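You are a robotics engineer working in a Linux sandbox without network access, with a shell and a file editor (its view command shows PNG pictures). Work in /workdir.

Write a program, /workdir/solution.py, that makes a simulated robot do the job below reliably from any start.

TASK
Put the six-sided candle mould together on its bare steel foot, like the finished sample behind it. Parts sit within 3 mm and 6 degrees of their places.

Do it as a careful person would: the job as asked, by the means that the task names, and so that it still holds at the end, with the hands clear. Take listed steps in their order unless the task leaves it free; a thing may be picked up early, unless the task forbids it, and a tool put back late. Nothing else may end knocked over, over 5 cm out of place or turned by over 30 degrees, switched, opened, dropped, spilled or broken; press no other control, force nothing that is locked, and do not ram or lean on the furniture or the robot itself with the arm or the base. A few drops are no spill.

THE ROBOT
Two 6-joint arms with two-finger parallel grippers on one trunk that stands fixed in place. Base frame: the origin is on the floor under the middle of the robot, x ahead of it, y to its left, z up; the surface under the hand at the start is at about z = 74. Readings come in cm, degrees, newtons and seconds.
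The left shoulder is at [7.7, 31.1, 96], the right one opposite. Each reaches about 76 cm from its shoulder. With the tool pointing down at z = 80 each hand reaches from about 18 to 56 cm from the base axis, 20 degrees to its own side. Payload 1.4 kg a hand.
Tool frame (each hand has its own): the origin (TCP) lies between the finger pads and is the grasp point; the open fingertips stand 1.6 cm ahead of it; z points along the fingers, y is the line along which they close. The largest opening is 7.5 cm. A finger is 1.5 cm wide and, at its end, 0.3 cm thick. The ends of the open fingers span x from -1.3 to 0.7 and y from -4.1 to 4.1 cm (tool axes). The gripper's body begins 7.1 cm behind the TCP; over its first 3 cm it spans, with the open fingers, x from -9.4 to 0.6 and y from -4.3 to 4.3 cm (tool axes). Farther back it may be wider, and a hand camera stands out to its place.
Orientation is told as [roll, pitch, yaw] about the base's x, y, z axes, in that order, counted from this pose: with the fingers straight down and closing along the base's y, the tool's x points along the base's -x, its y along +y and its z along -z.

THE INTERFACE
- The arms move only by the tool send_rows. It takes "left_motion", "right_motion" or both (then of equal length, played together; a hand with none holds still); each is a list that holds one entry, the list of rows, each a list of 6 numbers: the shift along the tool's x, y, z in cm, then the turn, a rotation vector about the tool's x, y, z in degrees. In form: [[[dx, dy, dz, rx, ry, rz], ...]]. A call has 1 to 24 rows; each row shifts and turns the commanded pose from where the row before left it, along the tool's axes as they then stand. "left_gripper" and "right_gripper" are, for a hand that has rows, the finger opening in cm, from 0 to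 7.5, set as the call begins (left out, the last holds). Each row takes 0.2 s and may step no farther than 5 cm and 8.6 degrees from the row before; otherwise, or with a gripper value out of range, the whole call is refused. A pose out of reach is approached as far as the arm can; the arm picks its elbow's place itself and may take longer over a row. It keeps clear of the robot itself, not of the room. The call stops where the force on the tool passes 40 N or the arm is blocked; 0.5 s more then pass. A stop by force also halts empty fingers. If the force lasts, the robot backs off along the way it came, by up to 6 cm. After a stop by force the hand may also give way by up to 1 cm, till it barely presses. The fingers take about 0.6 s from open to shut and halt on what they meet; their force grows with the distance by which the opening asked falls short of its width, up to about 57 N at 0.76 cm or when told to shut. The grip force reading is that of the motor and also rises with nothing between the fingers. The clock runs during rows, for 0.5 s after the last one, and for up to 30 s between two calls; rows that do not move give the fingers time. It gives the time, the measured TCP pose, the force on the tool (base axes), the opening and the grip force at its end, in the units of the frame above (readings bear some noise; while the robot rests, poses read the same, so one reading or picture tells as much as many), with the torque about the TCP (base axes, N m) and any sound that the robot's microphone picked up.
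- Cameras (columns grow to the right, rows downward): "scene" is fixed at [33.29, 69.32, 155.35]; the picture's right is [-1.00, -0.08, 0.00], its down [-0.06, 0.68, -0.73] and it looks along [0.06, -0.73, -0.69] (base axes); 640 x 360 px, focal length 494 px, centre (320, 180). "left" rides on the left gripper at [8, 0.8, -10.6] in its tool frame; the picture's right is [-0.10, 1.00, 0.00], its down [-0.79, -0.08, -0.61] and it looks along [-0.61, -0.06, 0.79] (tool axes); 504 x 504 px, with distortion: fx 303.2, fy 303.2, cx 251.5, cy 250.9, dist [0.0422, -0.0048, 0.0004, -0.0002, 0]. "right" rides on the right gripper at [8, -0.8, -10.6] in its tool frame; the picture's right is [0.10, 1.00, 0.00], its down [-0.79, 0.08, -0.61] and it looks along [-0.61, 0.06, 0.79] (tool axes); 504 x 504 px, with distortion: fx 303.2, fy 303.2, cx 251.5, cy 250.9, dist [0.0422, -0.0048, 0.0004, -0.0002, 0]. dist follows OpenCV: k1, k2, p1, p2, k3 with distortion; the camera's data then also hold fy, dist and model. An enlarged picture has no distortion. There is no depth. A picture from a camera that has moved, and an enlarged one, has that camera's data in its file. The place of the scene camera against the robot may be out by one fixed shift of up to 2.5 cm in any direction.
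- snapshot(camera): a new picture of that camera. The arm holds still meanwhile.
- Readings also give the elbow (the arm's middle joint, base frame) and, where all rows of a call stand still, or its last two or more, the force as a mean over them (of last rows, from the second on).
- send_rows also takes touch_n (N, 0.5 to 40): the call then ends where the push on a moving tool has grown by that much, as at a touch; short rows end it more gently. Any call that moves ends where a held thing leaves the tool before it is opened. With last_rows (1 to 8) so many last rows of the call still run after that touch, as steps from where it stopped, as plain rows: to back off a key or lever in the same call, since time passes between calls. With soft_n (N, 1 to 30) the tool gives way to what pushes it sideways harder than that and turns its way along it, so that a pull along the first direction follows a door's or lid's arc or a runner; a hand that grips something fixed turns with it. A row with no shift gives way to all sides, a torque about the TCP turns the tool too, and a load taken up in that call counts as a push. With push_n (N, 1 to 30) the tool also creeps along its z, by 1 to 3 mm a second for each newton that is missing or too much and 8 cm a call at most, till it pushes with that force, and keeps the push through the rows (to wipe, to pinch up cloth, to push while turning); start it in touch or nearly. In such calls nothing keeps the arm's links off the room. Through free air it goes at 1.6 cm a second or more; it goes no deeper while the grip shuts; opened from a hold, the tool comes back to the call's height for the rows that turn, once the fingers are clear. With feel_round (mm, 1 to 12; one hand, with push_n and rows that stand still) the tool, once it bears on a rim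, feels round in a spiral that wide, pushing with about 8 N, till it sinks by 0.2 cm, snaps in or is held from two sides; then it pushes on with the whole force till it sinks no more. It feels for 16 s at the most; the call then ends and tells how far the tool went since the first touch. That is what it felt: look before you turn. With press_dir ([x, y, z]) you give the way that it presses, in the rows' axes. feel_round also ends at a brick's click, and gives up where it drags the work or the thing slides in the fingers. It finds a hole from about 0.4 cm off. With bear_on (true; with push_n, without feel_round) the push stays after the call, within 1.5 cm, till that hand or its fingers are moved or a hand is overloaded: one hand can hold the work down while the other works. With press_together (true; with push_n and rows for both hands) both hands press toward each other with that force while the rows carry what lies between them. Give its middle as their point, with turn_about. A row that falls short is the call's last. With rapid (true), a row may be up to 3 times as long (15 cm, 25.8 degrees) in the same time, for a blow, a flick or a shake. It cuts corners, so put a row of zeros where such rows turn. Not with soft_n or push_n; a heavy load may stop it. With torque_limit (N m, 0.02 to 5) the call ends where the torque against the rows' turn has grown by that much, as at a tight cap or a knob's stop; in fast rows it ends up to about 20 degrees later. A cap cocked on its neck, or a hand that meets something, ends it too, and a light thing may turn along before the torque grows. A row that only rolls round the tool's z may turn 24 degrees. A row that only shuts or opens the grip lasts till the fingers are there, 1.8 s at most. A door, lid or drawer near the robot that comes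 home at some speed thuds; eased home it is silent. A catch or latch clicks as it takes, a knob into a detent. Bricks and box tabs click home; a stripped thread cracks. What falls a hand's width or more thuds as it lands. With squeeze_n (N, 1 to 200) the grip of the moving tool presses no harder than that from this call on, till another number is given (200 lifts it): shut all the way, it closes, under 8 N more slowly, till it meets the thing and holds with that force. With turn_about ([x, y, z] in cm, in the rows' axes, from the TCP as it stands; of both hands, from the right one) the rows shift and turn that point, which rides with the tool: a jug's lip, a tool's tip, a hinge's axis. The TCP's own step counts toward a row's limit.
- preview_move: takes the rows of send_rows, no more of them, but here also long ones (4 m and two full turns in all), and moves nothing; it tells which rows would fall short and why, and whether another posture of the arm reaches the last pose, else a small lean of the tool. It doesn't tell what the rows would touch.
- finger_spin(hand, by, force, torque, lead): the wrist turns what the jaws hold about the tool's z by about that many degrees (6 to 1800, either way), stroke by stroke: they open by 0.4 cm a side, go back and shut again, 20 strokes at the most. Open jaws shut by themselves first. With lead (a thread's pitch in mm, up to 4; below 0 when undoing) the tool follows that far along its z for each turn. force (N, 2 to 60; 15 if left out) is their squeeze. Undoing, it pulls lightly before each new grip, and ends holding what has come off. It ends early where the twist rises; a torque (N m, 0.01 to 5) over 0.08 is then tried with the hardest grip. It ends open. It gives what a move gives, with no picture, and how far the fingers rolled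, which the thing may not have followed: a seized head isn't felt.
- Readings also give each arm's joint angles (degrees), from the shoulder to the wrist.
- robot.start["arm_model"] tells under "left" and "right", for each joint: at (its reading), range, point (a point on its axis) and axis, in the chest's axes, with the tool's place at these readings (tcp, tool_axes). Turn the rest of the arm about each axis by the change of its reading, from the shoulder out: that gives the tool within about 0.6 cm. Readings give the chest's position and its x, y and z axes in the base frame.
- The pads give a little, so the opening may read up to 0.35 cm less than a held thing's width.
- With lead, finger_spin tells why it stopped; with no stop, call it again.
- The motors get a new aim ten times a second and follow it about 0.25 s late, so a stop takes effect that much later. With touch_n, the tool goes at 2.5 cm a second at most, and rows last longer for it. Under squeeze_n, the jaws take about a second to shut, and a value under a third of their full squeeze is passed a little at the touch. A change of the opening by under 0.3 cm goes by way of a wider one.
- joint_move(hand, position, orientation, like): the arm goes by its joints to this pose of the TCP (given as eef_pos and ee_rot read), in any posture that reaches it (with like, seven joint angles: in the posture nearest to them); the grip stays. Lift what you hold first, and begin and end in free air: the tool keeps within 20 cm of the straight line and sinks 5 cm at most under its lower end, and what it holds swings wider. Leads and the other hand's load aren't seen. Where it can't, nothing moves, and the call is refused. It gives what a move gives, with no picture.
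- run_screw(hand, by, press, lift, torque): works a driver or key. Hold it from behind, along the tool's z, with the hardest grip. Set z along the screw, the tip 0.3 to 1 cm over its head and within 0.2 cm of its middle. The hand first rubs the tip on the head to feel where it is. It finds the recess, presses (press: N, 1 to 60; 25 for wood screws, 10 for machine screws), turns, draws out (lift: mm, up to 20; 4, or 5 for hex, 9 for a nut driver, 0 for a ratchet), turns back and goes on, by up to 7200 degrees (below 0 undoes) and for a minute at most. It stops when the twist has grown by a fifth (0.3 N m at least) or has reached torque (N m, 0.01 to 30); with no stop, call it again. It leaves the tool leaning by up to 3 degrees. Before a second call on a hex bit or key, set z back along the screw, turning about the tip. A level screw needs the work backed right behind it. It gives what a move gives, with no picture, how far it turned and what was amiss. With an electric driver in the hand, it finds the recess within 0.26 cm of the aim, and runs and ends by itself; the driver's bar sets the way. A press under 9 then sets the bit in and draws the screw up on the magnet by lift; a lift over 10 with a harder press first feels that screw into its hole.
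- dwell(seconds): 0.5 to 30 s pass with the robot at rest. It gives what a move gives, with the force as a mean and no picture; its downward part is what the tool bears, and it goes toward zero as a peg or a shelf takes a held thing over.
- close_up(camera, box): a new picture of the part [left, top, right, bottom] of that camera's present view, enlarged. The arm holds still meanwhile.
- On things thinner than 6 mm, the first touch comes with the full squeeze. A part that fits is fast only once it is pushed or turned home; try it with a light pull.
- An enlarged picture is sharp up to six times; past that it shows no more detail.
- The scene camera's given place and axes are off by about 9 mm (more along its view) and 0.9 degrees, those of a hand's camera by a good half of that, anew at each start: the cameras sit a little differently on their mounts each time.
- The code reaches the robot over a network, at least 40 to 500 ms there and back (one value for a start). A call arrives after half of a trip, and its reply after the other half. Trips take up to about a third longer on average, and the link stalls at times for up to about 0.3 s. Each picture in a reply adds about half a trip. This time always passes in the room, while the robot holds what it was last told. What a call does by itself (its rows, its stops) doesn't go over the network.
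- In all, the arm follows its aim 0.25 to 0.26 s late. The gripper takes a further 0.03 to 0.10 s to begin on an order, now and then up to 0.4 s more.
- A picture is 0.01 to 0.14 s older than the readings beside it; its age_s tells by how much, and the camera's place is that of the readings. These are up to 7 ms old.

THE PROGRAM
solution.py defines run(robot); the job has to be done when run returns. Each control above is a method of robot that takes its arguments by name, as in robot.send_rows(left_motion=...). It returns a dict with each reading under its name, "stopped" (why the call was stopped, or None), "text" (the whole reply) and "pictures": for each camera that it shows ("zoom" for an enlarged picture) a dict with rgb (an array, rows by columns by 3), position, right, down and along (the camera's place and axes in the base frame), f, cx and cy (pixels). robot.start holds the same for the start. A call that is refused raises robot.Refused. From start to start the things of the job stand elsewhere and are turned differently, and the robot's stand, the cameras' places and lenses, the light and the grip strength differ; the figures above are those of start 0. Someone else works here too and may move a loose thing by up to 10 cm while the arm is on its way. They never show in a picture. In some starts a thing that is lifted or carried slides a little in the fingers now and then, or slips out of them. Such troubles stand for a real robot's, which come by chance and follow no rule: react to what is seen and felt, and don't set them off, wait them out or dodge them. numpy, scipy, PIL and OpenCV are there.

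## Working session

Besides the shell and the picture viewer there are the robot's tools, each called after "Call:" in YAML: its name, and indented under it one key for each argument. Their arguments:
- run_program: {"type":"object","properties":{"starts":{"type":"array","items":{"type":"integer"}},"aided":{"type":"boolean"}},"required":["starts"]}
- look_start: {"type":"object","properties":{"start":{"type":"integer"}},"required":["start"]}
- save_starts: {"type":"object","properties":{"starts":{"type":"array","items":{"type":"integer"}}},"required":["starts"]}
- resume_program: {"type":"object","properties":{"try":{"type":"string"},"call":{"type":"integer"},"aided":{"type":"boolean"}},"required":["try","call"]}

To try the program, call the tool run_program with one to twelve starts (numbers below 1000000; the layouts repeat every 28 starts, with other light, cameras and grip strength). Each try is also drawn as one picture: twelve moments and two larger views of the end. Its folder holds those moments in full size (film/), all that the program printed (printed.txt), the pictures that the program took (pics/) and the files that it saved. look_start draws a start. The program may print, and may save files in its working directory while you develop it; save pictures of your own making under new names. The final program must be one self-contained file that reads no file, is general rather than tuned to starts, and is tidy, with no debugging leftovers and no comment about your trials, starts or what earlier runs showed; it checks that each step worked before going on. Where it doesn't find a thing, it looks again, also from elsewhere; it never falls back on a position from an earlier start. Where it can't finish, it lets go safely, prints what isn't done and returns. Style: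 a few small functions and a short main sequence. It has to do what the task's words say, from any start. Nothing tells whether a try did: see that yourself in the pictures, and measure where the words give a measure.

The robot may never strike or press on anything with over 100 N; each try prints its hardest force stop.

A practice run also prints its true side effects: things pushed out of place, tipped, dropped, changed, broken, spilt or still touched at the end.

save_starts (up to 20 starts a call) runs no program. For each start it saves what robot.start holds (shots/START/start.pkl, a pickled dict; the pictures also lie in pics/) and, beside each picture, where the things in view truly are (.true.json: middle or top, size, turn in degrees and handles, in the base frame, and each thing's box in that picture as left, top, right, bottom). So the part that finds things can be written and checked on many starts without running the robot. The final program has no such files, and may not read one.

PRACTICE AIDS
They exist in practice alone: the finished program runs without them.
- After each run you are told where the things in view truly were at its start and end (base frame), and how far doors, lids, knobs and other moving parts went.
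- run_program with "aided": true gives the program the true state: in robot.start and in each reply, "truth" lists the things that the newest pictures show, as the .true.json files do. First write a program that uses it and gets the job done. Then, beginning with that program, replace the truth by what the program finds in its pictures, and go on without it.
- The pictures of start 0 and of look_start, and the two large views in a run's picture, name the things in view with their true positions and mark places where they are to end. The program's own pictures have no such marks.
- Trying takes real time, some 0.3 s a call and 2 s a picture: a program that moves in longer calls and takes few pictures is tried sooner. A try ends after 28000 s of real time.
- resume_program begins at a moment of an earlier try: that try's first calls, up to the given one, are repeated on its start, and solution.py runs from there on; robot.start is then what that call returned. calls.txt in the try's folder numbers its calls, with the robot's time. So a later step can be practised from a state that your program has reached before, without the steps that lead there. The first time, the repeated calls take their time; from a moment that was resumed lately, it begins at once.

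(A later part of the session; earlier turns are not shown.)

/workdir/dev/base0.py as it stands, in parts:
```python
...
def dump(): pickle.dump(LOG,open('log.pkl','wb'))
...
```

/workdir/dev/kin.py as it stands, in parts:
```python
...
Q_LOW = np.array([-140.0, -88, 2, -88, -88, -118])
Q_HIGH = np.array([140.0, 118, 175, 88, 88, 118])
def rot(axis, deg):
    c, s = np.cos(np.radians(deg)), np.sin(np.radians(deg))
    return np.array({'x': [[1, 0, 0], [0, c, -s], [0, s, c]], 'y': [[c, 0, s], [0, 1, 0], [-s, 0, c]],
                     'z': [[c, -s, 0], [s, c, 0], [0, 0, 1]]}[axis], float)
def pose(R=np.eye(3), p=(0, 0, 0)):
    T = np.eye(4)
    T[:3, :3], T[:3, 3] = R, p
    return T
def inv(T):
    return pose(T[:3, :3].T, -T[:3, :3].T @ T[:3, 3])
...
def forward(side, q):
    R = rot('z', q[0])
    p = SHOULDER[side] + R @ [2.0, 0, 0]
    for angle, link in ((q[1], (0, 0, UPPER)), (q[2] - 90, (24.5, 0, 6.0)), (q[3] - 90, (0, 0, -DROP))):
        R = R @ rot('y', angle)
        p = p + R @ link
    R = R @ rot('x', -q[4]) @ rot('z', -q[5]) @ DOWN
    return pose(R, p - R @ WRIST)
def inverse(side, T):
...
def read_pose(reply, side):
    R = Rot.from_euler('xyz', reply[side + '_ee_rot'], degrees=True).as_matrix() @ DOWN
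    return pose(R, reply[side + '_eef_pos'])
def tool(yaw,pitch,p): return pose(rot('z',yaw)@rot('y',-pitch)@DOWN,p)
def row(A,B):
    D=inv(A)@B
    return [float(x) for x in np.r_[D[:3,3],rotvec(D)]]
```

View /workdir/pics/m.png

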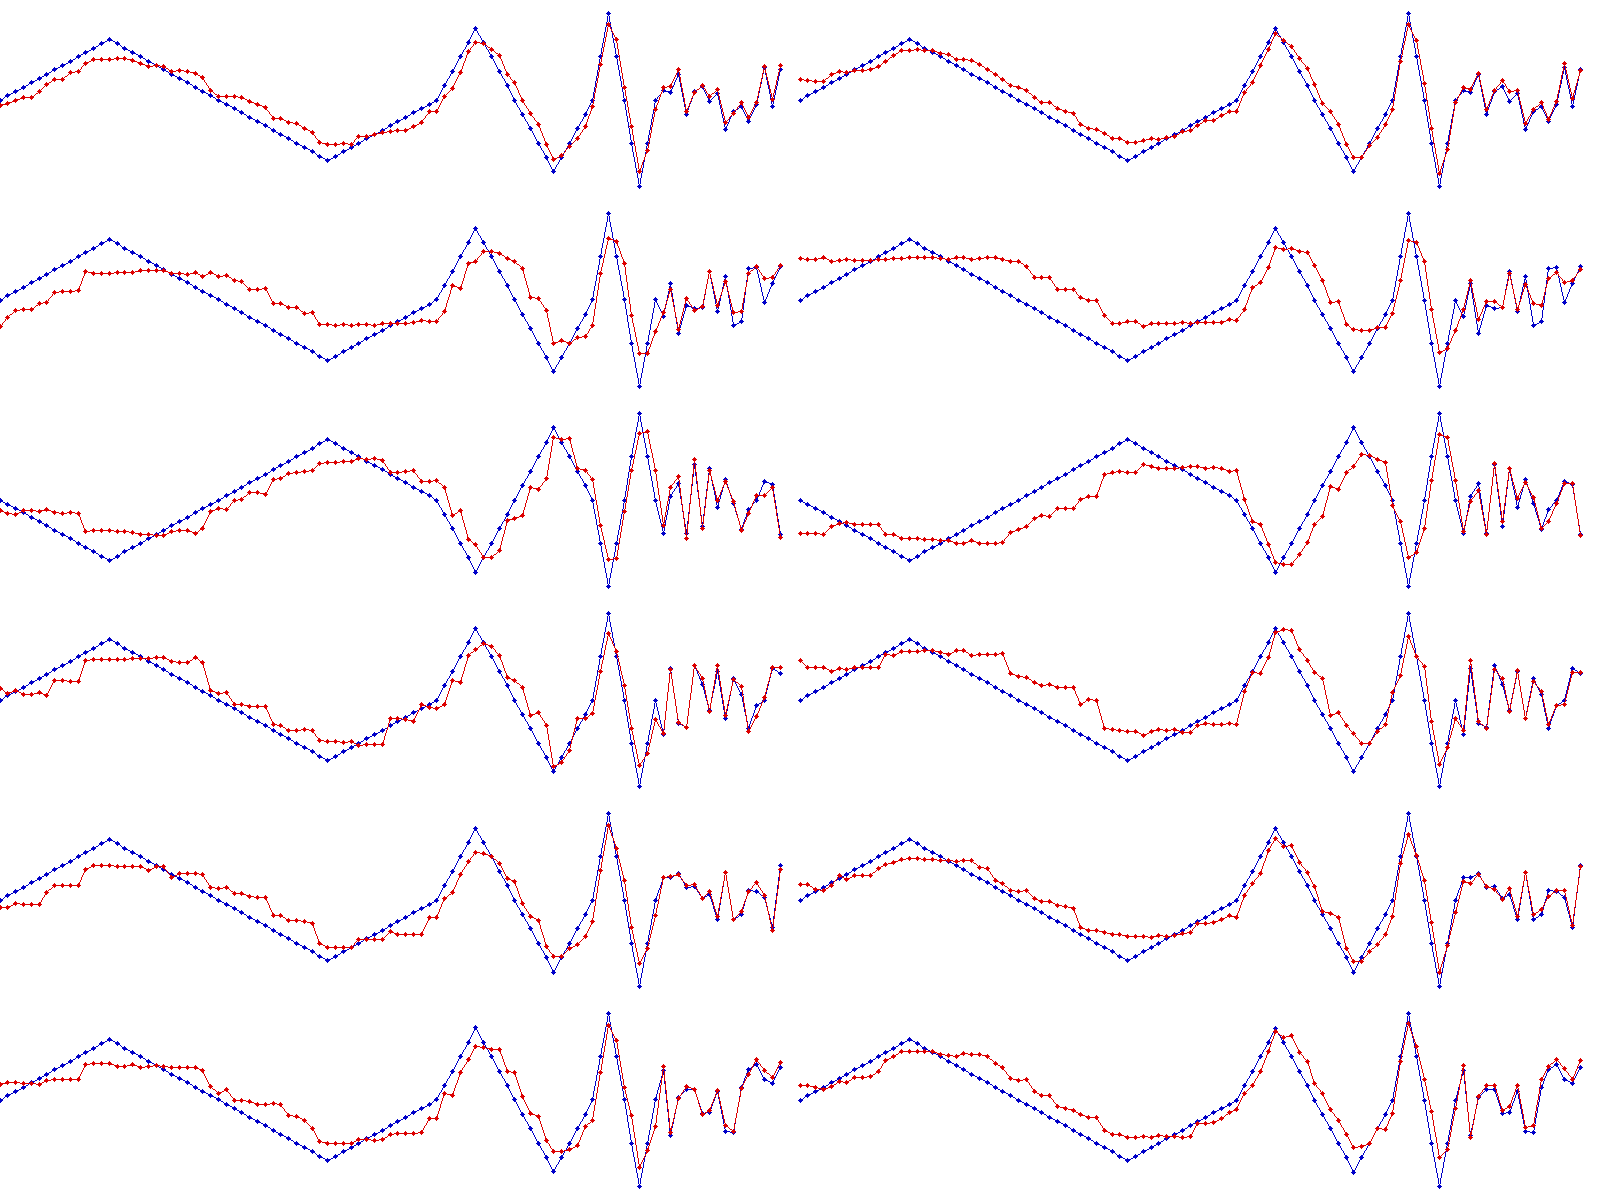

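```bash
cd /workdir; cat > dev/fit0.py <<'E'
import sys;sys.path.insert(0,'/workdir/dev')
from kin import *
import cv2
np.set_printoptions(precision=3,suppress=True,linewidth=160)
def ap(T,P): return P@T[:3,:3].T+T[:3,3]
class View:
    def __init__(s,p):
        rgb=p['rgb'];s.f=p['f'];s.c=np.array([p['cx'],p['cy']],float)
        if 'dist' in p:
            K=np.array([[p['f'],0,p['cx']-.5],[0,p.get('fy',p['f']),p['cy']-.5],[0,0,1]])
            K2=K.copy();K2[1,1]=p['f']
            rgb=cv2.undistort(rgb,K,np.array(p['dist']),None,K2)
        s.c-=.5
        s.rgb=rgb;s.img=cv2.GaussianBlur(rgb.astype(np.float32),(0,0),0.8)
        U,_,V=np.linalg.svd(np.c_[p['right'],p['down'],p['along']])
        s.T=pose(U@V,p['position'])
    def px(s,X):
        Y=(X-s.T[:3,3])@s.T[:3,:3]
        return s.c+s.f*Y[...,:2]/Y[...,2:]
def lathe(profile,sides,count=None,skip=(),closed=False):
    count=count or sides
    a=np.arange(count+1)*2*np.pi/sides
    k=1/np.cos(np.pi/sides) if sides==6 else 1
    V=np.array([np.c_[r*k*np.cos(a),r*k*np.sin(a),z+0*a] for r,z in profile])
    m=len(profile);pairs=[(i,(i+1)%m) for i in range(m if closed else m-1)]
    quads=[[V[i,j],V[i,j+1],V[l,j+1],V[l,j]] for i,l in pairs for j in range(count)]
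    edges=[[V[i,j],V[i,j+1]] for i in range(m) if i not in skip for j in range(count)]
    if sides==6:
        edges+=[[V[i,j],V[l,j]] for i,l in pairs if abs(profile[i][1]-profile[l][1])>0.4 for j in range(count+(count<6))]
    return np.array(quads),np.array(edges)
def pieces(E,ns):
    return np.array([[a+(b-a)*i/n,a+(b-a)*(i+1)/n] for (a,b),n in zip(E,ns) for i in range(n)])
def hidden(eye,P,quads):
    tri=np.r_[quads[:,[0,1,2]],quads[:,[0,2,3]]]-eye
    d=P-eye
    n=np.cross(tri[:,1]-tri[:,0],tri[:,2]-tri[:,0]);h=(n*tri[:,0]).sum(1)
    ins=np.ones((len(P),len(tri)),bool)
    for i in range(3): ins&=(d@np.cross(tri[:,i],tri[:,(i+1)%3]).T)*h>0
    L=np.linalg.norm(d,axis=1)[:,None]
    return (ins&(np.abs(d@n.T)*(1-0.03/L)>np.abs(h))).any(1)
def hits(v,S,reach,K=4):
    A,B=v.px(S[:,0]),v.px(S[:,1]);t=B-A;L=np.linalg.norm(t,axis=1)+1e-9;n=np.c_[-t[:,1],t[:,0]]/L[:,None];mid=(A+B)/2
    o=np.arange(-reach-2,reach+3);s=np.linspace(-.4,.4,7)
    G=(mid[:,None,None]+t[:,None,None]*s[None,:,None,None]+n[:,None,None]*o[None,None,:,None]).astype(np.float32).reshape(-1,len(o),2)
    pr=cv2.remap(v.img,G[...,0],G[...,1],cv2.INTER_LINEAR,borderMode=cv2.BORDER_REPLICATE).reshape(len(S),7,len(o),3).mean(1)
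    g=np.linalg.norm(pr[:,2:]-pr[:,:-2],axis=2)/2
    a,b,c=g[:,:-2],g[:,1:-1],g[:,2:]
    st=np.where((b>a)&(b>=c),b*b/(b*b+2.0**2),0)
    off=o[2:-2]+np.clip((a-c)/(2*np.minimum(a-2*b+c,-1e-6)),-.5,.5)
    k=np.argsort(-st,axis=1)[:,:K]
    H,W=v.img.shape[:2];ok=(mid>2).all(1)&(mid<[W-3,H-3]).all(1)&(L>3)
    return n,(n*mid).sum(1)[:,None]+np.take_along_axis(off,k,1),np.take_along_axis(st,k,1)*ok[:,None]
def step(T,d): return T@pose(Rot.from_rotvec(d[3:]).as_matrix(),d[:3])
def draw(v,S,col=(255,255,0),img=None,sc=2):
    if img is None: img=cv2.resize(v.rgb,None,fx=sc,fy=sc,interpolation=cv2.INTER_CUBIC)
    for a,b in (v.px(S)+.5)*sc-.5:
        m=a+(b-a)*.3;e=a+(b-a)*.7
        cv2.line(img,tuple((m*16).astype(int)),tuple((e*16).astype(int)),col,1,cv2.LINE_AA,4)
    return img
def resid(v,T,P,h,sig):
    n,c,s=h;e=c-(n*v.px(ap(T,P))).sum(1)[:,None]
    w=s*np.exp(-.5*(e/sig)**2);k=w.argmax(1);i=np.arange(len(k))
    return e[i,k],w[i,k]
def jac(v,T,P,n):
    Y=ap(inv(v.T)@T,P);g=np.c_[n*v.f/Y[:,2:],-(n*Y[:,:2]).sum(1)*v.f/Y[:,2]**2]@(v.T[:3,:3].T@T[:3,:3])
    return np.c_[g,np.cross(P,g)]
def fit(v,Q,S0,T,reaches=(30,12,5),tries=30,opaque=True,seed=0):
    rng=np.random.default_rng(seed)
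    for reach in reaches:
        S=S0[~hidden(ap(inv(T),v.T[:3,3]),S0.mean(1),Q)] if opaque else S0
        P=S.mean(1);h=hits(v,ap(T,S),reach,6);best=(-1,T)
        cm=np.linalg.norm(T[:3,3]-v.T[:3,3])/v.f
        for k in range(tries if reach>6 else 1):
            U=step(T,rng.normal(size=6)*reach*cm*.35*np.array([1,1,1,.15,.15,.15])*(k>0))
            for sig in np.geomspace(reach/3,1,7):
                e,w=resid(v,U,P,h,sig);J=jac(v,U,P,h[0])
                U=step(U,np.linalg.solve((J.T*w)@J+np.diag([1,1,1,100,100,100.])*sig**2,(J.T*w)@e))
            sc=resid(v,U,P,h,1.)[1].mean()
            if sc>best[0]:best=(sc,U)
        sc,T=best
    return T,sc,S
def cat(*ms): return np.concatenate([m[0] for m in ms]),np.concatenate([m[1] for m in ms])
def foot(d):
    return cat(lathe([(5.5,d['pad']),(5.5,d['top']-d['ch']),(5.5-d['ch'],d['top']),(0.1,d['top'])],48,skip=(3,)),
      lathe([(d['ro'],d['top']),(d['ro'],d['rz']),(d['ri'],d['rz']),(d['rj'],d['rk']),(d['rj'],d['top'])],6),
      lathe([(d['br'],d['top']),(d['br'],d['bz']),(d['cr'],d['bz']),(d['hr'],d['hz'])],16))
def collar(d):
    return lathe([(d['o'],0),(d['o'],1.4),(d['it'],1.4),(d['i'],1.4-d['ct']),(d['i'],d['cb']),(d['ib'],0)],6,closed=True)
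def cap(d):
    return cat(lathe([(d['o'],0),(d['o'],d['h']-d['c']),(d['o']-d['c'],d['h']),(d['w'],d['h']),(d['w'],d['u'])],6),
      lathe([(d['hr'],0.6),(d['hr'],d['hz']),(d['hole'],d['hz'])],16,skip=(0,)))
def half(d):
    return lathe([(d['i'],0),(d['o']-d['cb'],0),(d['o'],d['hb']),(d['o'],d['l0']),(d['l'],d['l1']),(d['l'],d['l2']),(d['o'],d['l2']),(d['o'],8.5-d['ht']),(d['o']-d['ct'],8.5),(d['i'],8.5)],6,3,closed=True)
def build(fn,d,ns=None):
    Q,E=fn(d)
    if ns is None: ns=np.maximum(1,np.round(np.linalg.norm(E[:,1]-E[:,0],axis=1)/.6)).astype(int)
    return Q,pieces(E,ns),ns
def bundle(fn,d,views,Ts,opaque=True,fixed=(),sigs=(4,3,2,1.5,1,1,1)):
    keys=[k for k in d if k not in fixed];ns=build(fn,d)[2]
    for sig in sigs:
        Q,S,_=build(fn,d,ns);dS=[(build(fn,{**d,k:d[k]+1e-4},ns)[1]-S).mean(1)/1e-4 for k in keys]
        N=len(keys)+6*len(views);H=np.eye(N)*20;b=np.zeros(N)
        for i,(v,T) in enumerate(zip(views,Ts)):
            m=~hidden(ap(inv(T),v.T[:3,3]),S.mean(1),Q) if opaque else np.ones(len(S),bool)
            h=hits(v,ap(T,S[m]),10,6);P=S[m].mean(1);e,w=resid(v,T,P,h,sig);J=jac(v,T,P,h[0])
            JJ=np.zeros((len(P),N));JJ[:,len(keys)+6*i:len(keys)+6*i+6]=J
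            for j,D in enumerate(dS):JJ[:,j]=(J[:,:3]*D[m]).sum(1)
            H+=(JJ.T*w)@JJ;b+=(JJ.T*w)@e
        x=np.linalg.solve(H,b)
        d={**d,**{k:d[k]+x[j] for j,k in enumerate(keys)}}
        Ts=[step(T,x[len(keys)+6*i:][:6]) for i,T in enumerate(Ts)]
    print({k:round(float(x),3) for k,x in d.items()})
    return d,Ts
def show(fn,d,views,Ts,opaque=True,name='pics/m.png',sc=1.3):
    Q,S,_=build(fn,d);o=[]
    for v,T in zip(views,Ts):
        m=~hidden(ap(inv(T),v.T[:3,3]),S.mean(1),Q) if opaque else np.ones(len(S),bool)
        o.append(draw(v,ap(T,S[m]),sc=sc))
    return np.hstack(o)[:,:,::-1]
def pnp(v,P,uv):
    K=np.array([[v.f,0,v.c[0]],[0,v.f,v.c[1]],[0,0,1]])
    ok,r,t=cv2.solvePnP(np.array(P,float),np.array(uv,float),K,None,flags=cv2.SOLVEPNP_SQPNP)
    return v.T@pose(cv2.Rodrigues(r)[0],t.ravel())
def hx(ap_,z,k): return [ap_/np.cos(np.pi/6)*np.cos(k*np.pi/3),ap_/np.cos(np.pi/6)*np.sin(k*np.pi/3),z]
E
cat > dev/meas.py <<'E'
from fit0 import *
L=pickle.load(open('/workdir/runs/006_start24/log.pkl','rb'))
Z=[View(r['pictures']['zoom']) for t,r,k in L if t.endswith('z')]
def uv(i,pts): return (np.array(pts,float)-[(i%4)*479,(i//4)*479])/.95
rows=[]
d=dict(pad=.2,top=1.8,ch=.12,ro=2.9,rz=2.9,ri=2.55,rj=2.4,rk=2.5,br=.65,bz=2.3,cr=.4,hr=.23,hz=2.05)
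clk={0:[(265,98),(109,193),(118,356),(264,427),(412,347),(421,182)],1:[(801,237),(613,217),(534,321),(627,426),(782,443),(876,358)],2:[(1308,216),(1167,221),(1107,290),(1164,344),(1272,341),(1351,281)]}
clk[1][0]=(806,230)
Ts=[pnp(Z[i],[hx(2.55,2.9,k) for k in range(6)],uv(i,c)) for i,c in clk.items()]
for it in range(2):
    Q,S,_=build(foot,d);Ts=[fit(Z[i],Q,S,T,(12,5))[0] for i,T in enumerate(Ts)]
    d,Ts=bundle(foot,d,Z[:3],Ts,fixed=('rz',))
for T in Ts:print(T[:3,3],Rot.from_matrix(T[:3,:3]).as_euler('ZYX',degrees=True))
rows.append(show(foot,d,Z[:3],Ts))
d=dict(o=2.85,it=2.52,i=2.4,ct=.35,cb=.35,ib=2.52)
clk={3:[(1687,52),(1520,170),(1545,358),(1710,438),(1869,345),(1868,149)],4:[(335,657),(116,617),(20,754),(120,894),(292,924),(406,822)]}
Ts=[pnp(Z[i],[hx(2.85,1.4,k) for k in range(6)],uv(i,c)) for i,c in clk.items()]
d,Ts=bundle(collar,d,Z[3:5],Ts,fixed=('o',));a=show(collar,d,Z[3:5],Ts)
d=dict(o=2.82,h=1.45,c=.1,w=1.8,u=1.1,hr=.8,hz=1.6,hole=.25)
clk={5:[(850,622),(669,572),(541,690),(596,844),(762,885),(890,782)],6:[(1371,742),(1223,627),(1035,656),(1028,786),(1169,874),(1327,858)]}
Ts=[pnp(Z[i],[hx(2.8,1.4,k) for k in range(6)],uv(i,c)) for i,c in clk.items()]
d,Ts=bundle(cap,d,Z[5:7],Ts,fixed=('hz',),sigs=(8,6,4,3,2,1.5,1,1));b=show(cap,d,Z[5:7],Ts)
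rows.append(np.hstack([a,b[:,b.shape[1]//2:]]))
cv2.imwrite('/workdir/pics/m.png',np.vstack(rows))
E
cd dev; python3 meas.py
```

```text
{'pad': 0.147, 'top': 1.794, 'ch': 0.102, 'ro': 3.005, 'rz': 2.9, 'ri': 2.559, 'rj': 2.363, 'rk': 2.586, 'br': 0.712, 'bz': 2.301, 'cr': 0.432, 'hr': 0.224, 'hz': 2.09}
{'pad': 0.154, 'top': 1.797, 'ch': 0.103, 'ro': 3.003, 'rz': 2.9, 'ri': 2.556, 'rj': 2.357, 'rk': 2.596, 'br': 0.712, 'bz': 2.303, 'cr': 0.432, 'hr': 0.223, 'hz': 2.092}
[39.594 -0.932 74.97 ] [-149.552    0.255   -0.448]
[40.007 -0.996 74.947] [-149.695    0.81    -0.482]
[39.075 -0.399 74.689] [150.18   -0.278  -0.923]
{'o': 2.85, 'it': 2.484, 'i': 2.344, 'ct': 0.253, 'cb': 0.257, 'ib': 2.506}
{'o': 2.565, 'h': 1.231, 'c': -0.002, 'w': 1.647, 'u': 0.945, 'hr': 0.794, 'hz': 1.6, 'hole': 0.242}
```

View /workdir/pics/m.png

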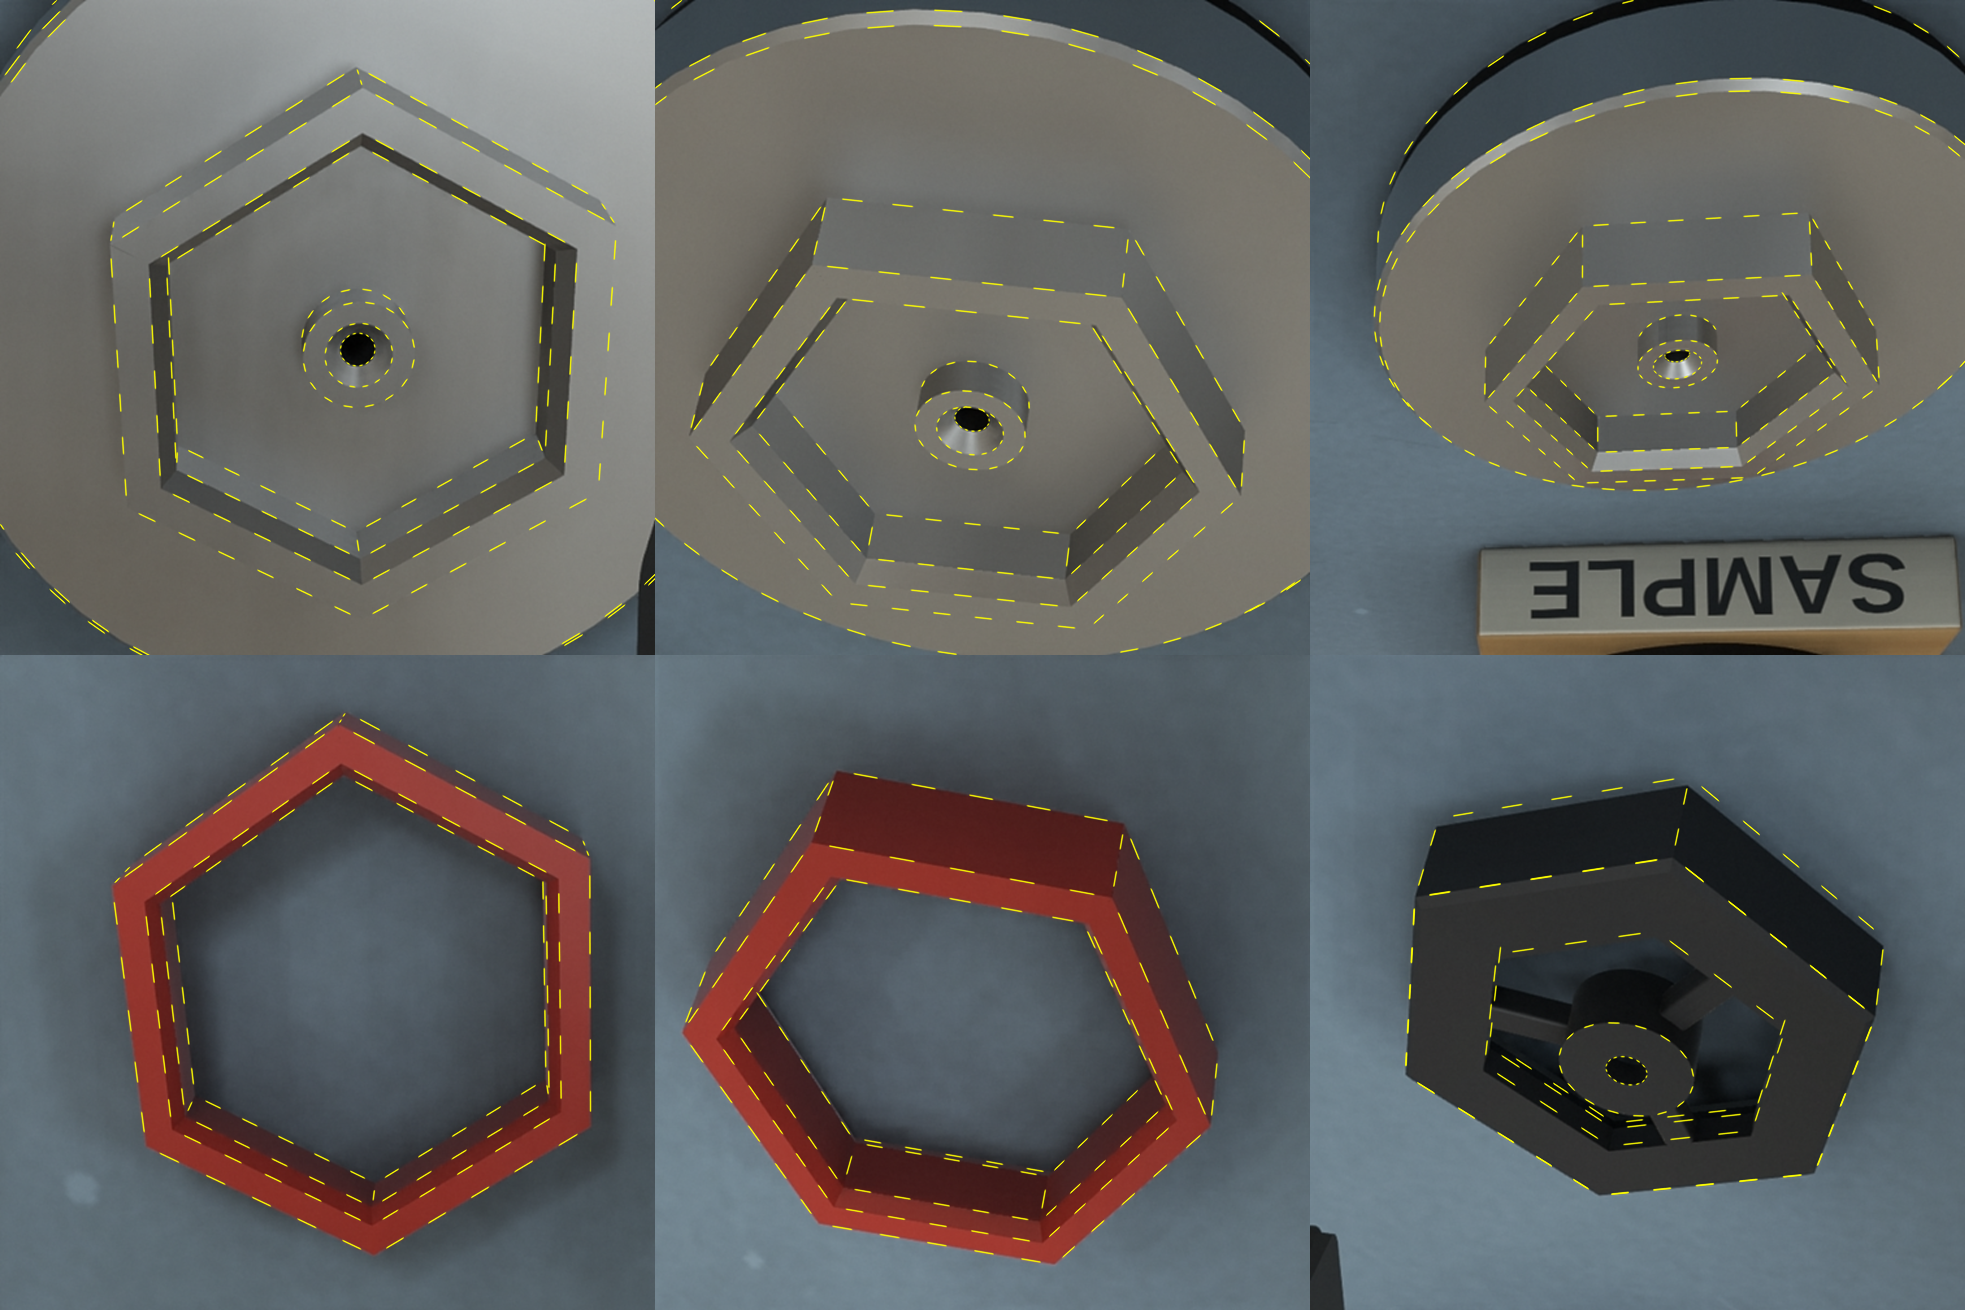

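```bash
cd /workdir/dev; cat > meas2.py <<'E'
from fit0 import *
L=pickle.load(open('/workdir/runs/006_start24/log.pkl','rb'))
Z=[View(r['pictures']['zoom']) for t,r,k in L if t.endswith('z')]
def uv(i,pts): return (np.array(pts,float)-[(i%4)*479,(i//4)*479])/.95
def cap(d):
    return cat(lathe([(d['o'],0),(d['o'],d['h']-d['c']),(d['o']-d['c'],d['h']),(d['w'],d['h']),(d['w'],d['u']),(2.35,d['u']),(2.35,0)],6,skip=(5,6)),
      lathe([(d['hr'],0.6),(d['hr'],d['hz']),(d['hole'],d['hz']),(d['hole'],0.6)],16,skip=(0,3)))
d=dict(o=2.8,h=1.35,c=.1,w=1.8,u=1.0,hr=.85,hz=1.6,hole=.25)
clk={5:[(850,622),(669,572),(541,690),(596,844),(762,885),(890,782)],6:[(1371,742),(1223,627),(1035,656),(1028,786),(1169,874),(1327,858)]}
Ts=[pnp(Z[i],[hx(2.8,1.3,k) for k in range(6)],uv(i,c)) for i,c in clk.items()]
d,Ts=bundle(cap,d,Z[5:7],Ts,fixed=('o','c'),sigs=(6,4,3,2,1.5,1,1))
d,Ts=bundle(cap,d,Z[5:7],Ts,fixed=('o',),sigs=(2,1.5,1,1))
b=show(cap,d,Z[5:7],Ts)
d=dict(i=2.05,o=2.3,cb=.08,hb=.2,l0=3.7,l=2.6,l1=3.9,l2=4.0,ht=.2,ct=.08)
V=Z[9:13];Q,S,_=build(half,d)
Ts=[]
for v in V:
    best=None
    for yaw in (137,317):
      R=rot('z',yaw)
      for dx in (-1,0,1):
       for dy in (-1,0,1):
        T=pose(R,np.array([38.1+dx,18.1+dy,74.5])-R@[0,1.3,0])
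        r=fit(v,Q,S,T,(30,12,5),tries=8,opaque=False)
        if best is None or r[1]>best[1]:best=r
    print(best[1],best[0][:3,3],Rot.from_matrix(best[0][:3,:3]).as_euler('ZYX',degrees=True));Ts.append(best[0])
for it in range(3): d,Ts=bundle(half,d,V,Ts,opaque=False,sigs=(3,2,1.5,1,1))
a=show(half,d,V,Ts,opaque=False);w=a.shape[1]//4
cv2.imwrite('/workdir/pics/m.png',np.vstack([np.hstack([b,a[:,:w]]),a[:,w:]]))
pickle.dump((d,Ts),open('half.pkl','wb'))
E
python3 meas2.py
```

```text
{'o': 2.8, 'h': 1.299, 'c': 0.1, 'w': 1.794, 'u': 0.895, 'hr': 0.867, 'hz': 1.603, 'hole': 0.265}
{'o': 2.8, 'h': 1.299, 'c': 0.1, 'w': 1.793, 'u': 0.896, 'hr': 0.867, 'hz': 1.603, 'hole': 0.264}
0.44433462178453115 [39.123 18.825 74.131] [132.942   0.107   1.323]
0.49414663354386223 [39.673 18.674 73.972] [133.019  -0.245  -0.566]
0.44596575382398984 [39.321 19.035 74.085] [134.322  -1.487  -0.797]
0.42651699533721676 [39.201 18.943 74.04 ] [133.502  -0.16    1.289]
{'i': 2.001, 'o': 2.303, 'cb': 0.047, 'hb': 0.166, 'l0': 3.696, 'l': 2.614, 'l1': 4.002, 'l2': 4.0, 'ht': 0.158, 'ct': 0.071}
{'i': 2.0, 'o': 2.302, 'cb': 0.044, 'hb': 0.162, 'l0': 3.696, 'l': 2.613, 'l1': 4.002, 'l2': 4.001, 'ht': 0.157, 'ct': 0.073}
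{'i': 2.0, 'o': 2.302, 'cb': 0.044, 'hb': 0.161, 'l0': 3.696, 'l': 2.613, 'l1': 4.002, 'l2': 4.001, 'ht': 0.157, 'ct': 0.073}
```

View /workdir/pics/m.png

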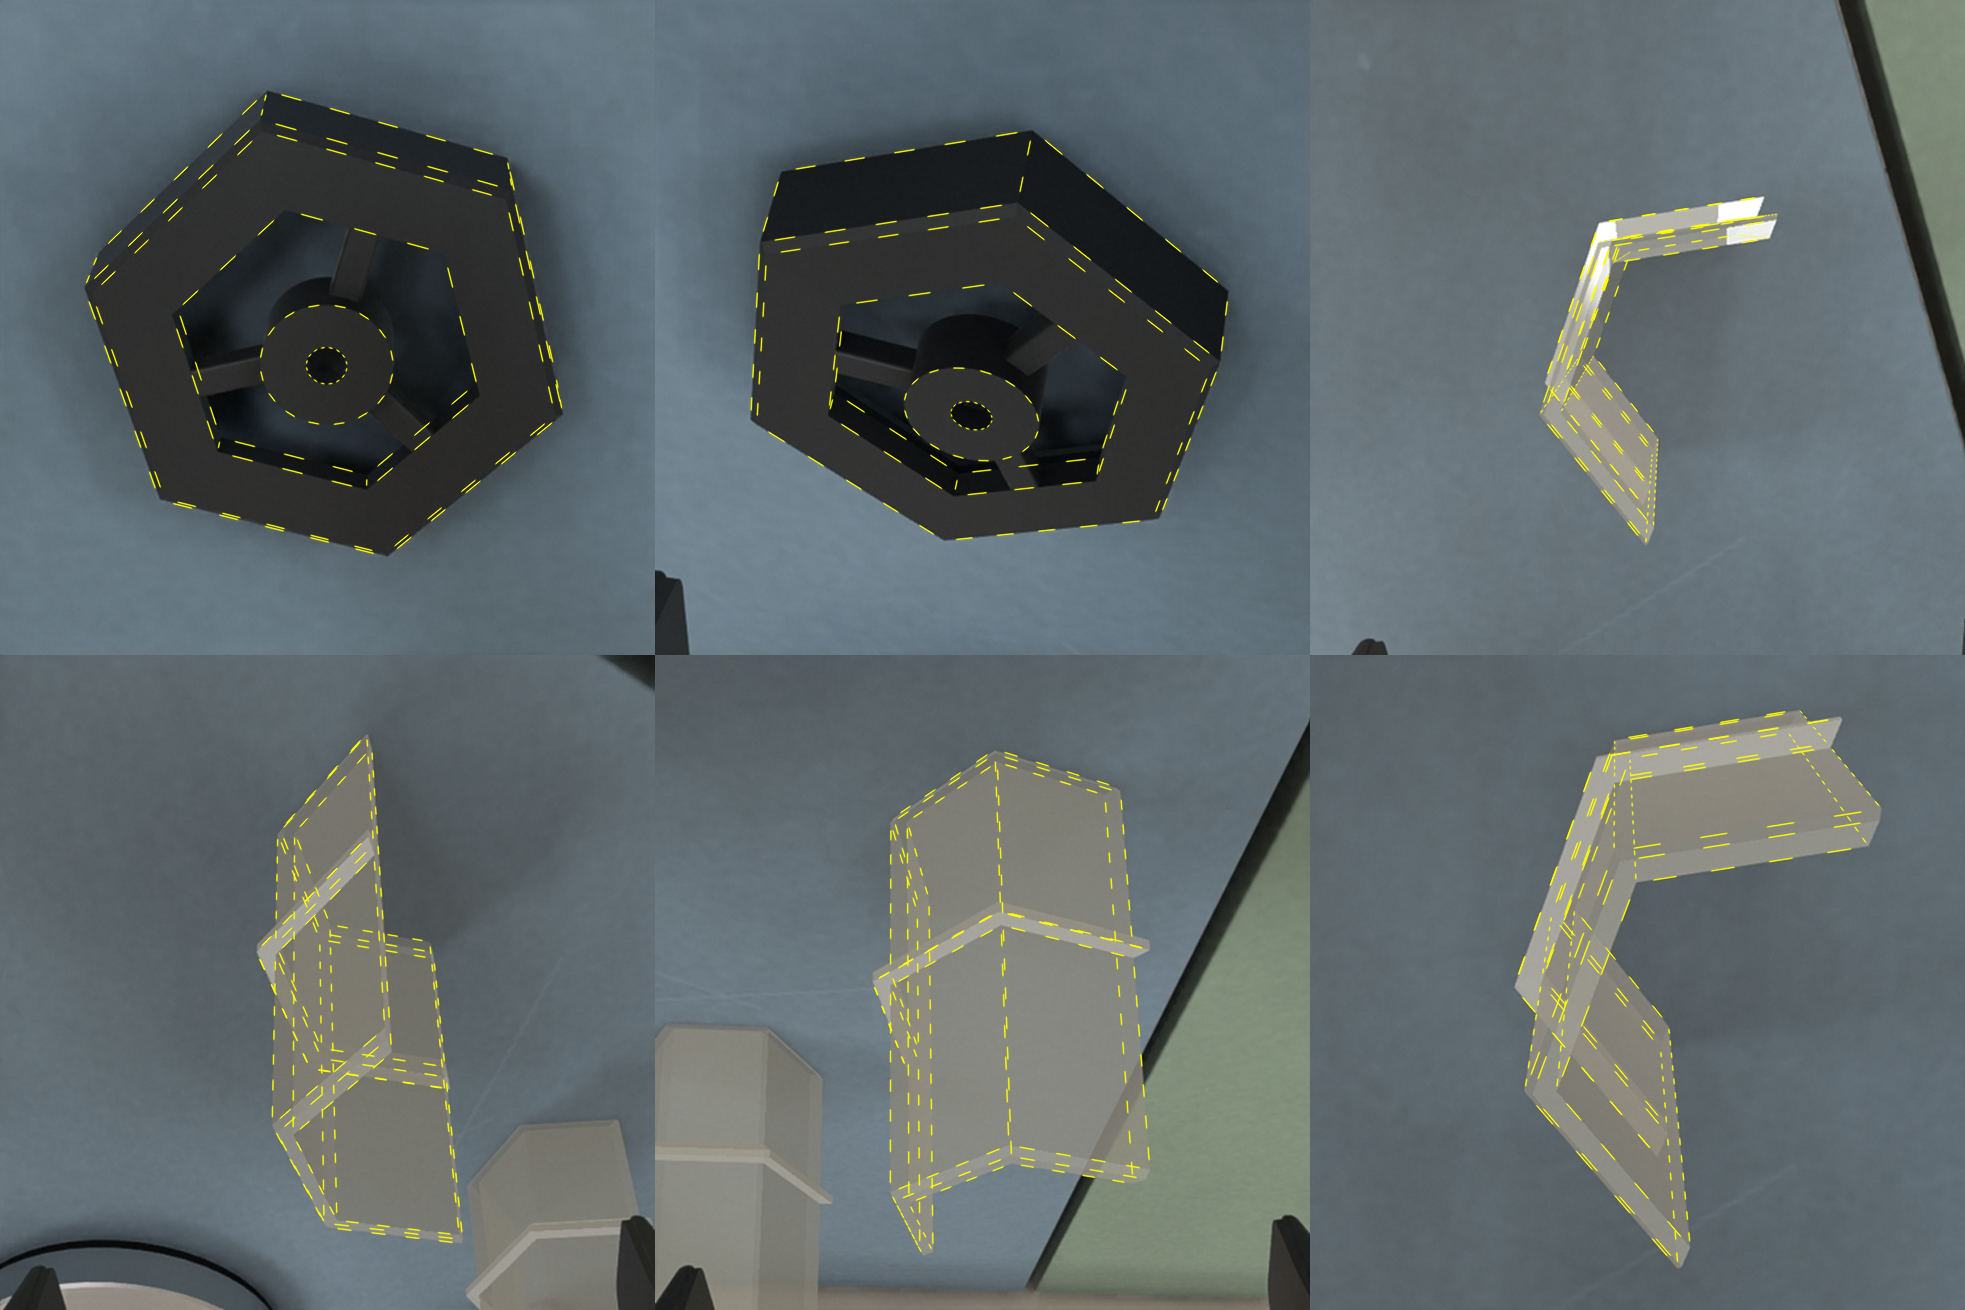

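```bash
cd /workdir/dev; cat > meas3.py <<'E'
from fit0 import *
L=pickle.load(open('/workdir/runs/007_start24/log.pkl','rb'))
d=dict(pad=.15,top=1.8,ch=.1,ro=3.0,rz=2.9,ri=2.56,rj=2.36,rk=2.6,br=.71,bz=2.3,cr=.43,hr=.22,hz=2.09)
Q,S,_=build(foot,d)
T=pose(rot('z',-90),[39.6,-1,74.9]);q0=None
for tag,qc,r,P in L:
    if P is None or r['right_eef_pos'][0]>42: continue
    v=View(P);T,sc,_=fit(v,Q,S,T,(30,12,5),tries=10)
    q=inverse('right',read_pose(r,'right'));q0=q if q0 is None else q0
    print(tag,round(sc,2),T[:3,3].round(2),Rot.from_matrix(T[:3,:3]).as_euler('ZYX',degrees=True).round(2),(q-q0).round(1),(qc-q).round(1))
E
python3 meas3.py
```

```text
go 0.76 [39.82 -0.87 74.85] [-89.55   0.76   0.44] [0. 0. 0. 0. 0. 0.] [ 0.2  0.7  0.3 -0.3  0.2 -0.4]
st0.12 0.75 [39.82 -0.89 74.86] [-89.54   0.73   0.44] [ 0.1  0.2 -0.1 -0.2  0.   0.1] [ 0.2  0.6  0.3 -0.   0.3 -0.4]
st0.12 0.76 [39.85 -0.89 74.89] [-89.54   0.76   0.41] [ 0.2  0.5  0.  -0.2  0.1  0. ] [ 0.4  0.7 -0.2  0.3  0.6  0. ]
st0.12 0.76 [39.83 -0.9  74.89] [-89.64   0.72   0.41] [ 0.7  1.  -0.1  0.2  0.6  0.1] [ 0.3  0.6 -0.5  0.3  0.5  0.3]
st0.12 0.75 [39.85 -0.9  74.88] [-89.71   0.71   0.4 ] [ 1.   1.  -0.1  0.2  0.6  0.2] [ 0.4  0.9 -0.8  0.7  0.8  0.6]
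st0.12 0.77 [39.8  -0.87 74.89] [-89.63   0.74   0.39] [ 1.3  1.5 -0.5  0.8  1.2  0.6] [ 0.4  0.8 -0.7  0.4  0.6  0.5]
st0.12 0.77 [39.8  -0.86 74.89] [-89.64   0.74   0.4 ] [ 1.3  1.5 -0.6  0.8  1.1  0.5] [ 0.3  0.7 -0.6  0.3  0.5  0.5]
st0.12 0.76 [39.92 -0.96 74.92] [-89.78   0.81   0.37] [ 1.1  1.5 -0.6  0.8  1.   0.5] [ 0.2  0.3 -0.1 -0.1  0.2  0.2]
st0.12 0.76 [39.97 -1.01 74.92] [-89.86   0.89   0.35] [ 1.   1.5 -0.6  0.7  0.8  0.5] [-0.1 -0.   0.2 -0.3  0.1 -0.2]
st0.12 0.77 [39.97 -1.03 74.91] [-89.94   0.84   0.35] [ 0.9  1.5 -0.6  0.9  0.9  0.5] [-0.4 -0.4  0.6 -0.8 -0.4 -0.6]
st0.12 0.75 [39.93 -0.99 74.94] [-89.86   0.86   0.34] [ 0.3  1.4  0.1 -0.1  0.5 -0.2] [-0.1 -0.7  0.2 -0.2 -0.3 -0.2]
st0.12 0.75 [39.98 -1.01 74.91] [-89.93   0.85   0.42] [ 0.2  1.3  0.3 -0.5  0.4 -0.4] [-0.4 -0.9  0.3 -0.2 -0.6 -0.3]
st0.12 0.76 [39.98 -1.01 74.92] [-89.87   0.91   0.43] [-0.1  1.1  0.5 -0.5  0.3 -0.5] [-0.5 -1.   0.6 -0.5 -0.8 -0.6]
st0.12 0.76 [39.97 -1.02 74.92] [-89.79   0.89   0.46] [-0.5  0.5  1.  -1.2 -0.4 -0.8] [-0.5 -0.9  0.3 -0.2 -0.5 -0.7]
st0.12 0.75 [40.   -1.04 74.91] [-89.92   0.87   0.39] [-0.8  0.4  1.1 -1.2 -0.4 -1.2] [-0.5 -1.1  0.6 -0.6 -0.8 -0.6]
st0.12 0.76 [40.   -1.07 74.93] [-89.91   0.81   0.44] [-1.1  0.   1.4 -1.5 -1.1 -1.6] [-0.3 -0.9  0.5 -0.4 -0.2 -0.3]
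st0.12 0.76 [39.92 -0.98 74.88] [-89.74   0.75   0.44] [-0.9  0.   1.5 -1.6 -0.9 -1.5] [-0.2 -0.5  0.   0.1 -0.1 -0.1]
st0.12 0.76 [39.88 -0.92 74.87] [-89.67   0.75   0.44] [-0.7  0.1  1.4 -1.6 -0.9 -1.5] [ 0.1 -0.2 -0.2  0.4  0.3  0.3]
st0.12 0.76 [39.88 -0.92 74.9 ] [-89.71   0.75   0.49] [-0.7  0.1  1.1 -0.9 -0.8 -1.3] [ 0.4  0.2 -0.3  0.1  0.5  0.4]
st0.12 0.76 [39.88 -0.91 74.89] [-89.61   0.76   0.5 ] [-0.2  0.1  0.8 -0.5 -0.3 -0.9] [ 0.2  0.5 -0.4  0.1  0.4  0.4]
st0.4 0.77 [39.83 -0.87 74.87] [-89.61   0.72   0.45] [ 0.3  0.4  0.6 -0.5  0.2 -0.2] [ 0.3  0.7 -0.7  0.5  0.4  0.2]
st0.4 0.77 [39.82 -0.88 74.91] [-89.7    0.71   0.42] [ 1.5  1.7 -0.8  0.9  1.3  0.7] [ 0.3  0.6 -0.5  0.4  0.5  0.5]
st0.4 0.76 [39.9  -0.95 74.89] [-89.81   0.81   0.38] [ 1.6  2.1 -1.3  1.2  1.4  1. ] [-0.2 -0.2  0.4 -0.3  0.  -0.2]
st0.4 0.75 [39.98 -1.01 74.93] [-89.9    0.88   0.37] [ 0.6  1.8 -0.2  0.2  0.7  0.3] [-0.5 -1.1  0.5 -0.5 -0.5 -0.8]
st0.4 0.75 [39.99 -1.02 74.93] [-89.85   0.91   0.45] [-0.5  0.8  0.6 -0.7 -0.4 -0.9] [-0.5 -1.2  0.9 -0.9 -0.6 -0.7]
st0.4 0.77 [39.96 -1.02 74.93] [-89.84   0.82   0.41] [-1.4 -0.4  2.  -2.1 -1.4 -1.9] [-0.  -0.5 -0.1  0.1 -0.  -0.2]
st0.4 0.76 [39.86 -0.93 74.86] [-89.71   0.7    0.44] [-0.6 -0.3  1.1 -0.8 -0.8 -1.1] [ 0.3  0.6 -0.4  0.1  0.6  0.3]
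st1.2 0.76 [39.84 -0.88 74.89] [-89.73   0.73   0.42] [ 1.1  1.5 -0.4  0.5  1.   0.3] [ 0.2  0.5 -0.5  0.4  0.4  0.4]
st1.2 0.77 [39.98 -1.02 74.95] [-89.87   0.88   0.4 ] [ 0.5  1.8 -0.   0.1  0.8 -0.1] [-0.4 -1.   0.3 -0.4 -0.5 -0.4]
st1.2 0.79 [39.85 -0.91 74.9 ] [-89.64   0.75   0.44] [-1.3 -0.8  2.2 -1.8 -1.1 -1.8] [ 0.2  0.3 -0.7  0.3  0.2  0.2]
```

```bash
cd /workdir; cat > dev/base1.py <<'E'
LOG=[]
class Arm:
    def __init__(s,robot,n):
        s.robot=robot;s.n=n;s.r=robot.start;s.q=inverse(n,read_pose(s.r,n))
    def rows(s,qs,grip=None,**kw):
        for i in range(0,len(qs),24):
            T=[forward(s.n,q) for q in [s.q]+qs[i:i+24]]
            a={s.n+'_motion':[[row(a,b) for a,b in zip(T,T[1:])]]}
            if grip is not None:a[s.n+'_gripper']=grip
            s.r=s.robot.send_rows(**a,**kw);s.q=qs[i:i+24][-1]
            if s.r['stopped'] or 'reach' in s.r['text']:print('STOP',s.r['stopped'],s.r['text'][-300:])
    def ok(s,T):
        q=inverse(s.n,T)
        return q is not None and (q>Q_LOW+3).all() and (q<Q_HIGH-3).all() and q[2]>28
    def go(s,T,grip=None,dither=True,**kw):
        if not s.ok(T): print('unreachable',s.n,T[:3,3],inverse(s.n,T));return False
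        q=inverse(s.n,T);n=int(np.abs(q-s.q).max()/4)+1
        qs=[s.q+(q-s.q)*k/n for k in range(1,n+1)]
        if dither: qs+=[q+(-1)**i*1.5*(1-i/11)*np.array([.5,1,-1,.7,.7,.7]) for i in range(12)]
        s.rows(qs,grip,**kw);return True
def proj(p,X):
    d=np.array(X)-p['position']; z=d@p['along']
    return p['cx']+p['f']*(d@p['right'])/z, p['cy']+p['f']*(d@p['down'])/z
def zoom(a,tag,X,rad,other=None):
    C=read_pose(a.r,a.n)@pose(np.array([[.1,1,0],[-.79,.08,-.61],[-.61,.06,.79]]).T*([[1,1,1],[1,1,1],[1,1,1]] if a.n=='right' else [[-1,1,1],[1,-1,-1],[1,1,1]]),[8,-.8 if a.n=='right' else .8,-10.6])
    Y=(np.array(X)-C[:3,3])@C[:3,:3];u,v=252+303*Y[:2]/Y[2];h=min(250,max(42,rad*303/Y[2]))
    u=np.clip(u,h,504-h);v=np.clip(v,h,504-h)
    r=a.robot.close_up(camera=a.n,box=[int(u-h),int(v-h),int(u+h),int(v+h)])
    LOG.append((tag,a.n,r['pictures']['zoom'],{k:v for k,v in a.r.items() if k not in('pictures','text','arm_model')},r.get('truth')))
def aim(X,yaw,pitch,d,side=1.0):
    T=tool(yaw,pitch,X);return pose(T[:3,:3],np.array(X)-T[:3,:3]@[side,0,d])
def dump(): pickle.dump(LOG,open('log.pkl','wb'))
E
cat dev/kin.py dev/base1.py > solution.py; cat >> solution.py <<'E'
def run(robot):
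    L=Arm(robot,'left');A=Arm(robot,'right')
    T={}
    for t in robot.start['truth']: T.setdefault(t['name'],[]).append(t)
    L.go(tool(0,10,[27,38,100]),dither=False)
    A.go(tool(20,45,[42,-12,100]))
    X=read_pose(A.r,'right')[:3,3]
    zoom(A,'own',X,12);zoom(A,'own',X+read_pose(A.r,'right')[:3,:3]@[0,0,1],5.5)
    for yaw,p in ((-70,50),(-40,45)):
        L.go(aim(X,yaw,p,11));zoom(L,'hand',X+[-6,-2,4],14);zoom(L,'fing',X+[-1,0,1],6)
    A.go(tool(20,45,[42,-12,100]),grip=0)
    zoom(A,'own',X,12);zoom(A,'own',X+read_pose(A.r,'right')[:3,:3]@[0,0,1],2)
    L.go(aim(X,-70,50,8));zoom(L,'fing',X+[-1,0,1],4)
    L.go(tool(0,10,[27,38,100]),dither=False)
    t=T['black centring cap'][0];X=np.array(t['centre']);yaw=t['yaw']%60
    A.go(tool(yaw,0,[X[0],X[1],90]),grip=7.5);A.go(tool(yaw,0,[X[0],X[1],81]));A.go(tool(yaw,0,[X[0]+.3,X[1],75.4]))
    zoom(A,'pre',X,7)
    A.rows([A.q]*8,grip=0,squeeze_n=20);print(A.r['right_opening'],A.r['right_gripper_force']);zoom(A,'held',X,6)
    A.go(tool(yaw,0,[X[0],X[1],90]));zoom(A,'held',[X[0],X[1],89],5)
    if A.go(tool(70,90,[38,-3,100])):
        Tm=read_pose(A.r,'right');Y=Tm[:3,3]+Tm[:3,:3]@[0,0,1.2]
        L.go(aim(Y,-85,52,8));zoom(L,'under',Y,4.5)
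        L.go(aim(Y,-100,25,8));zoom(L,'under',Y,4.5)
        L.go(tool(0,10,[27,38,100]),dither=False)
    A.go(tool(yaw,0,[X[0],X[1],90]));A.go(tool(yaw,0,[X[0],X[1],81]));A.go(tool(yaw,0,[X[0]+.3,X[1],75.5]));A.rows([A.q]*4,grip=7.5)
    A.go(tool(yaw,0,[X[0],X[1],92]))
    P=np.array(T['brass wick pin'][0]['centre'])
    A.go(aim(P+[0,0,3],15,35,8));zoom(A,'pin',P,8.5);zoom(A,'pin',P+[0,0,6],2);zoom(A,'pin',P-[0,0,4.5],3.5)
    A.go(aim([57.5,1,85],5,45,8));zoom(A,'sample',[57.5,1,83],8);zoom(A,'sample',[57.5,1,84],3.5)
    dump()
E
```

```text
(no output)
```

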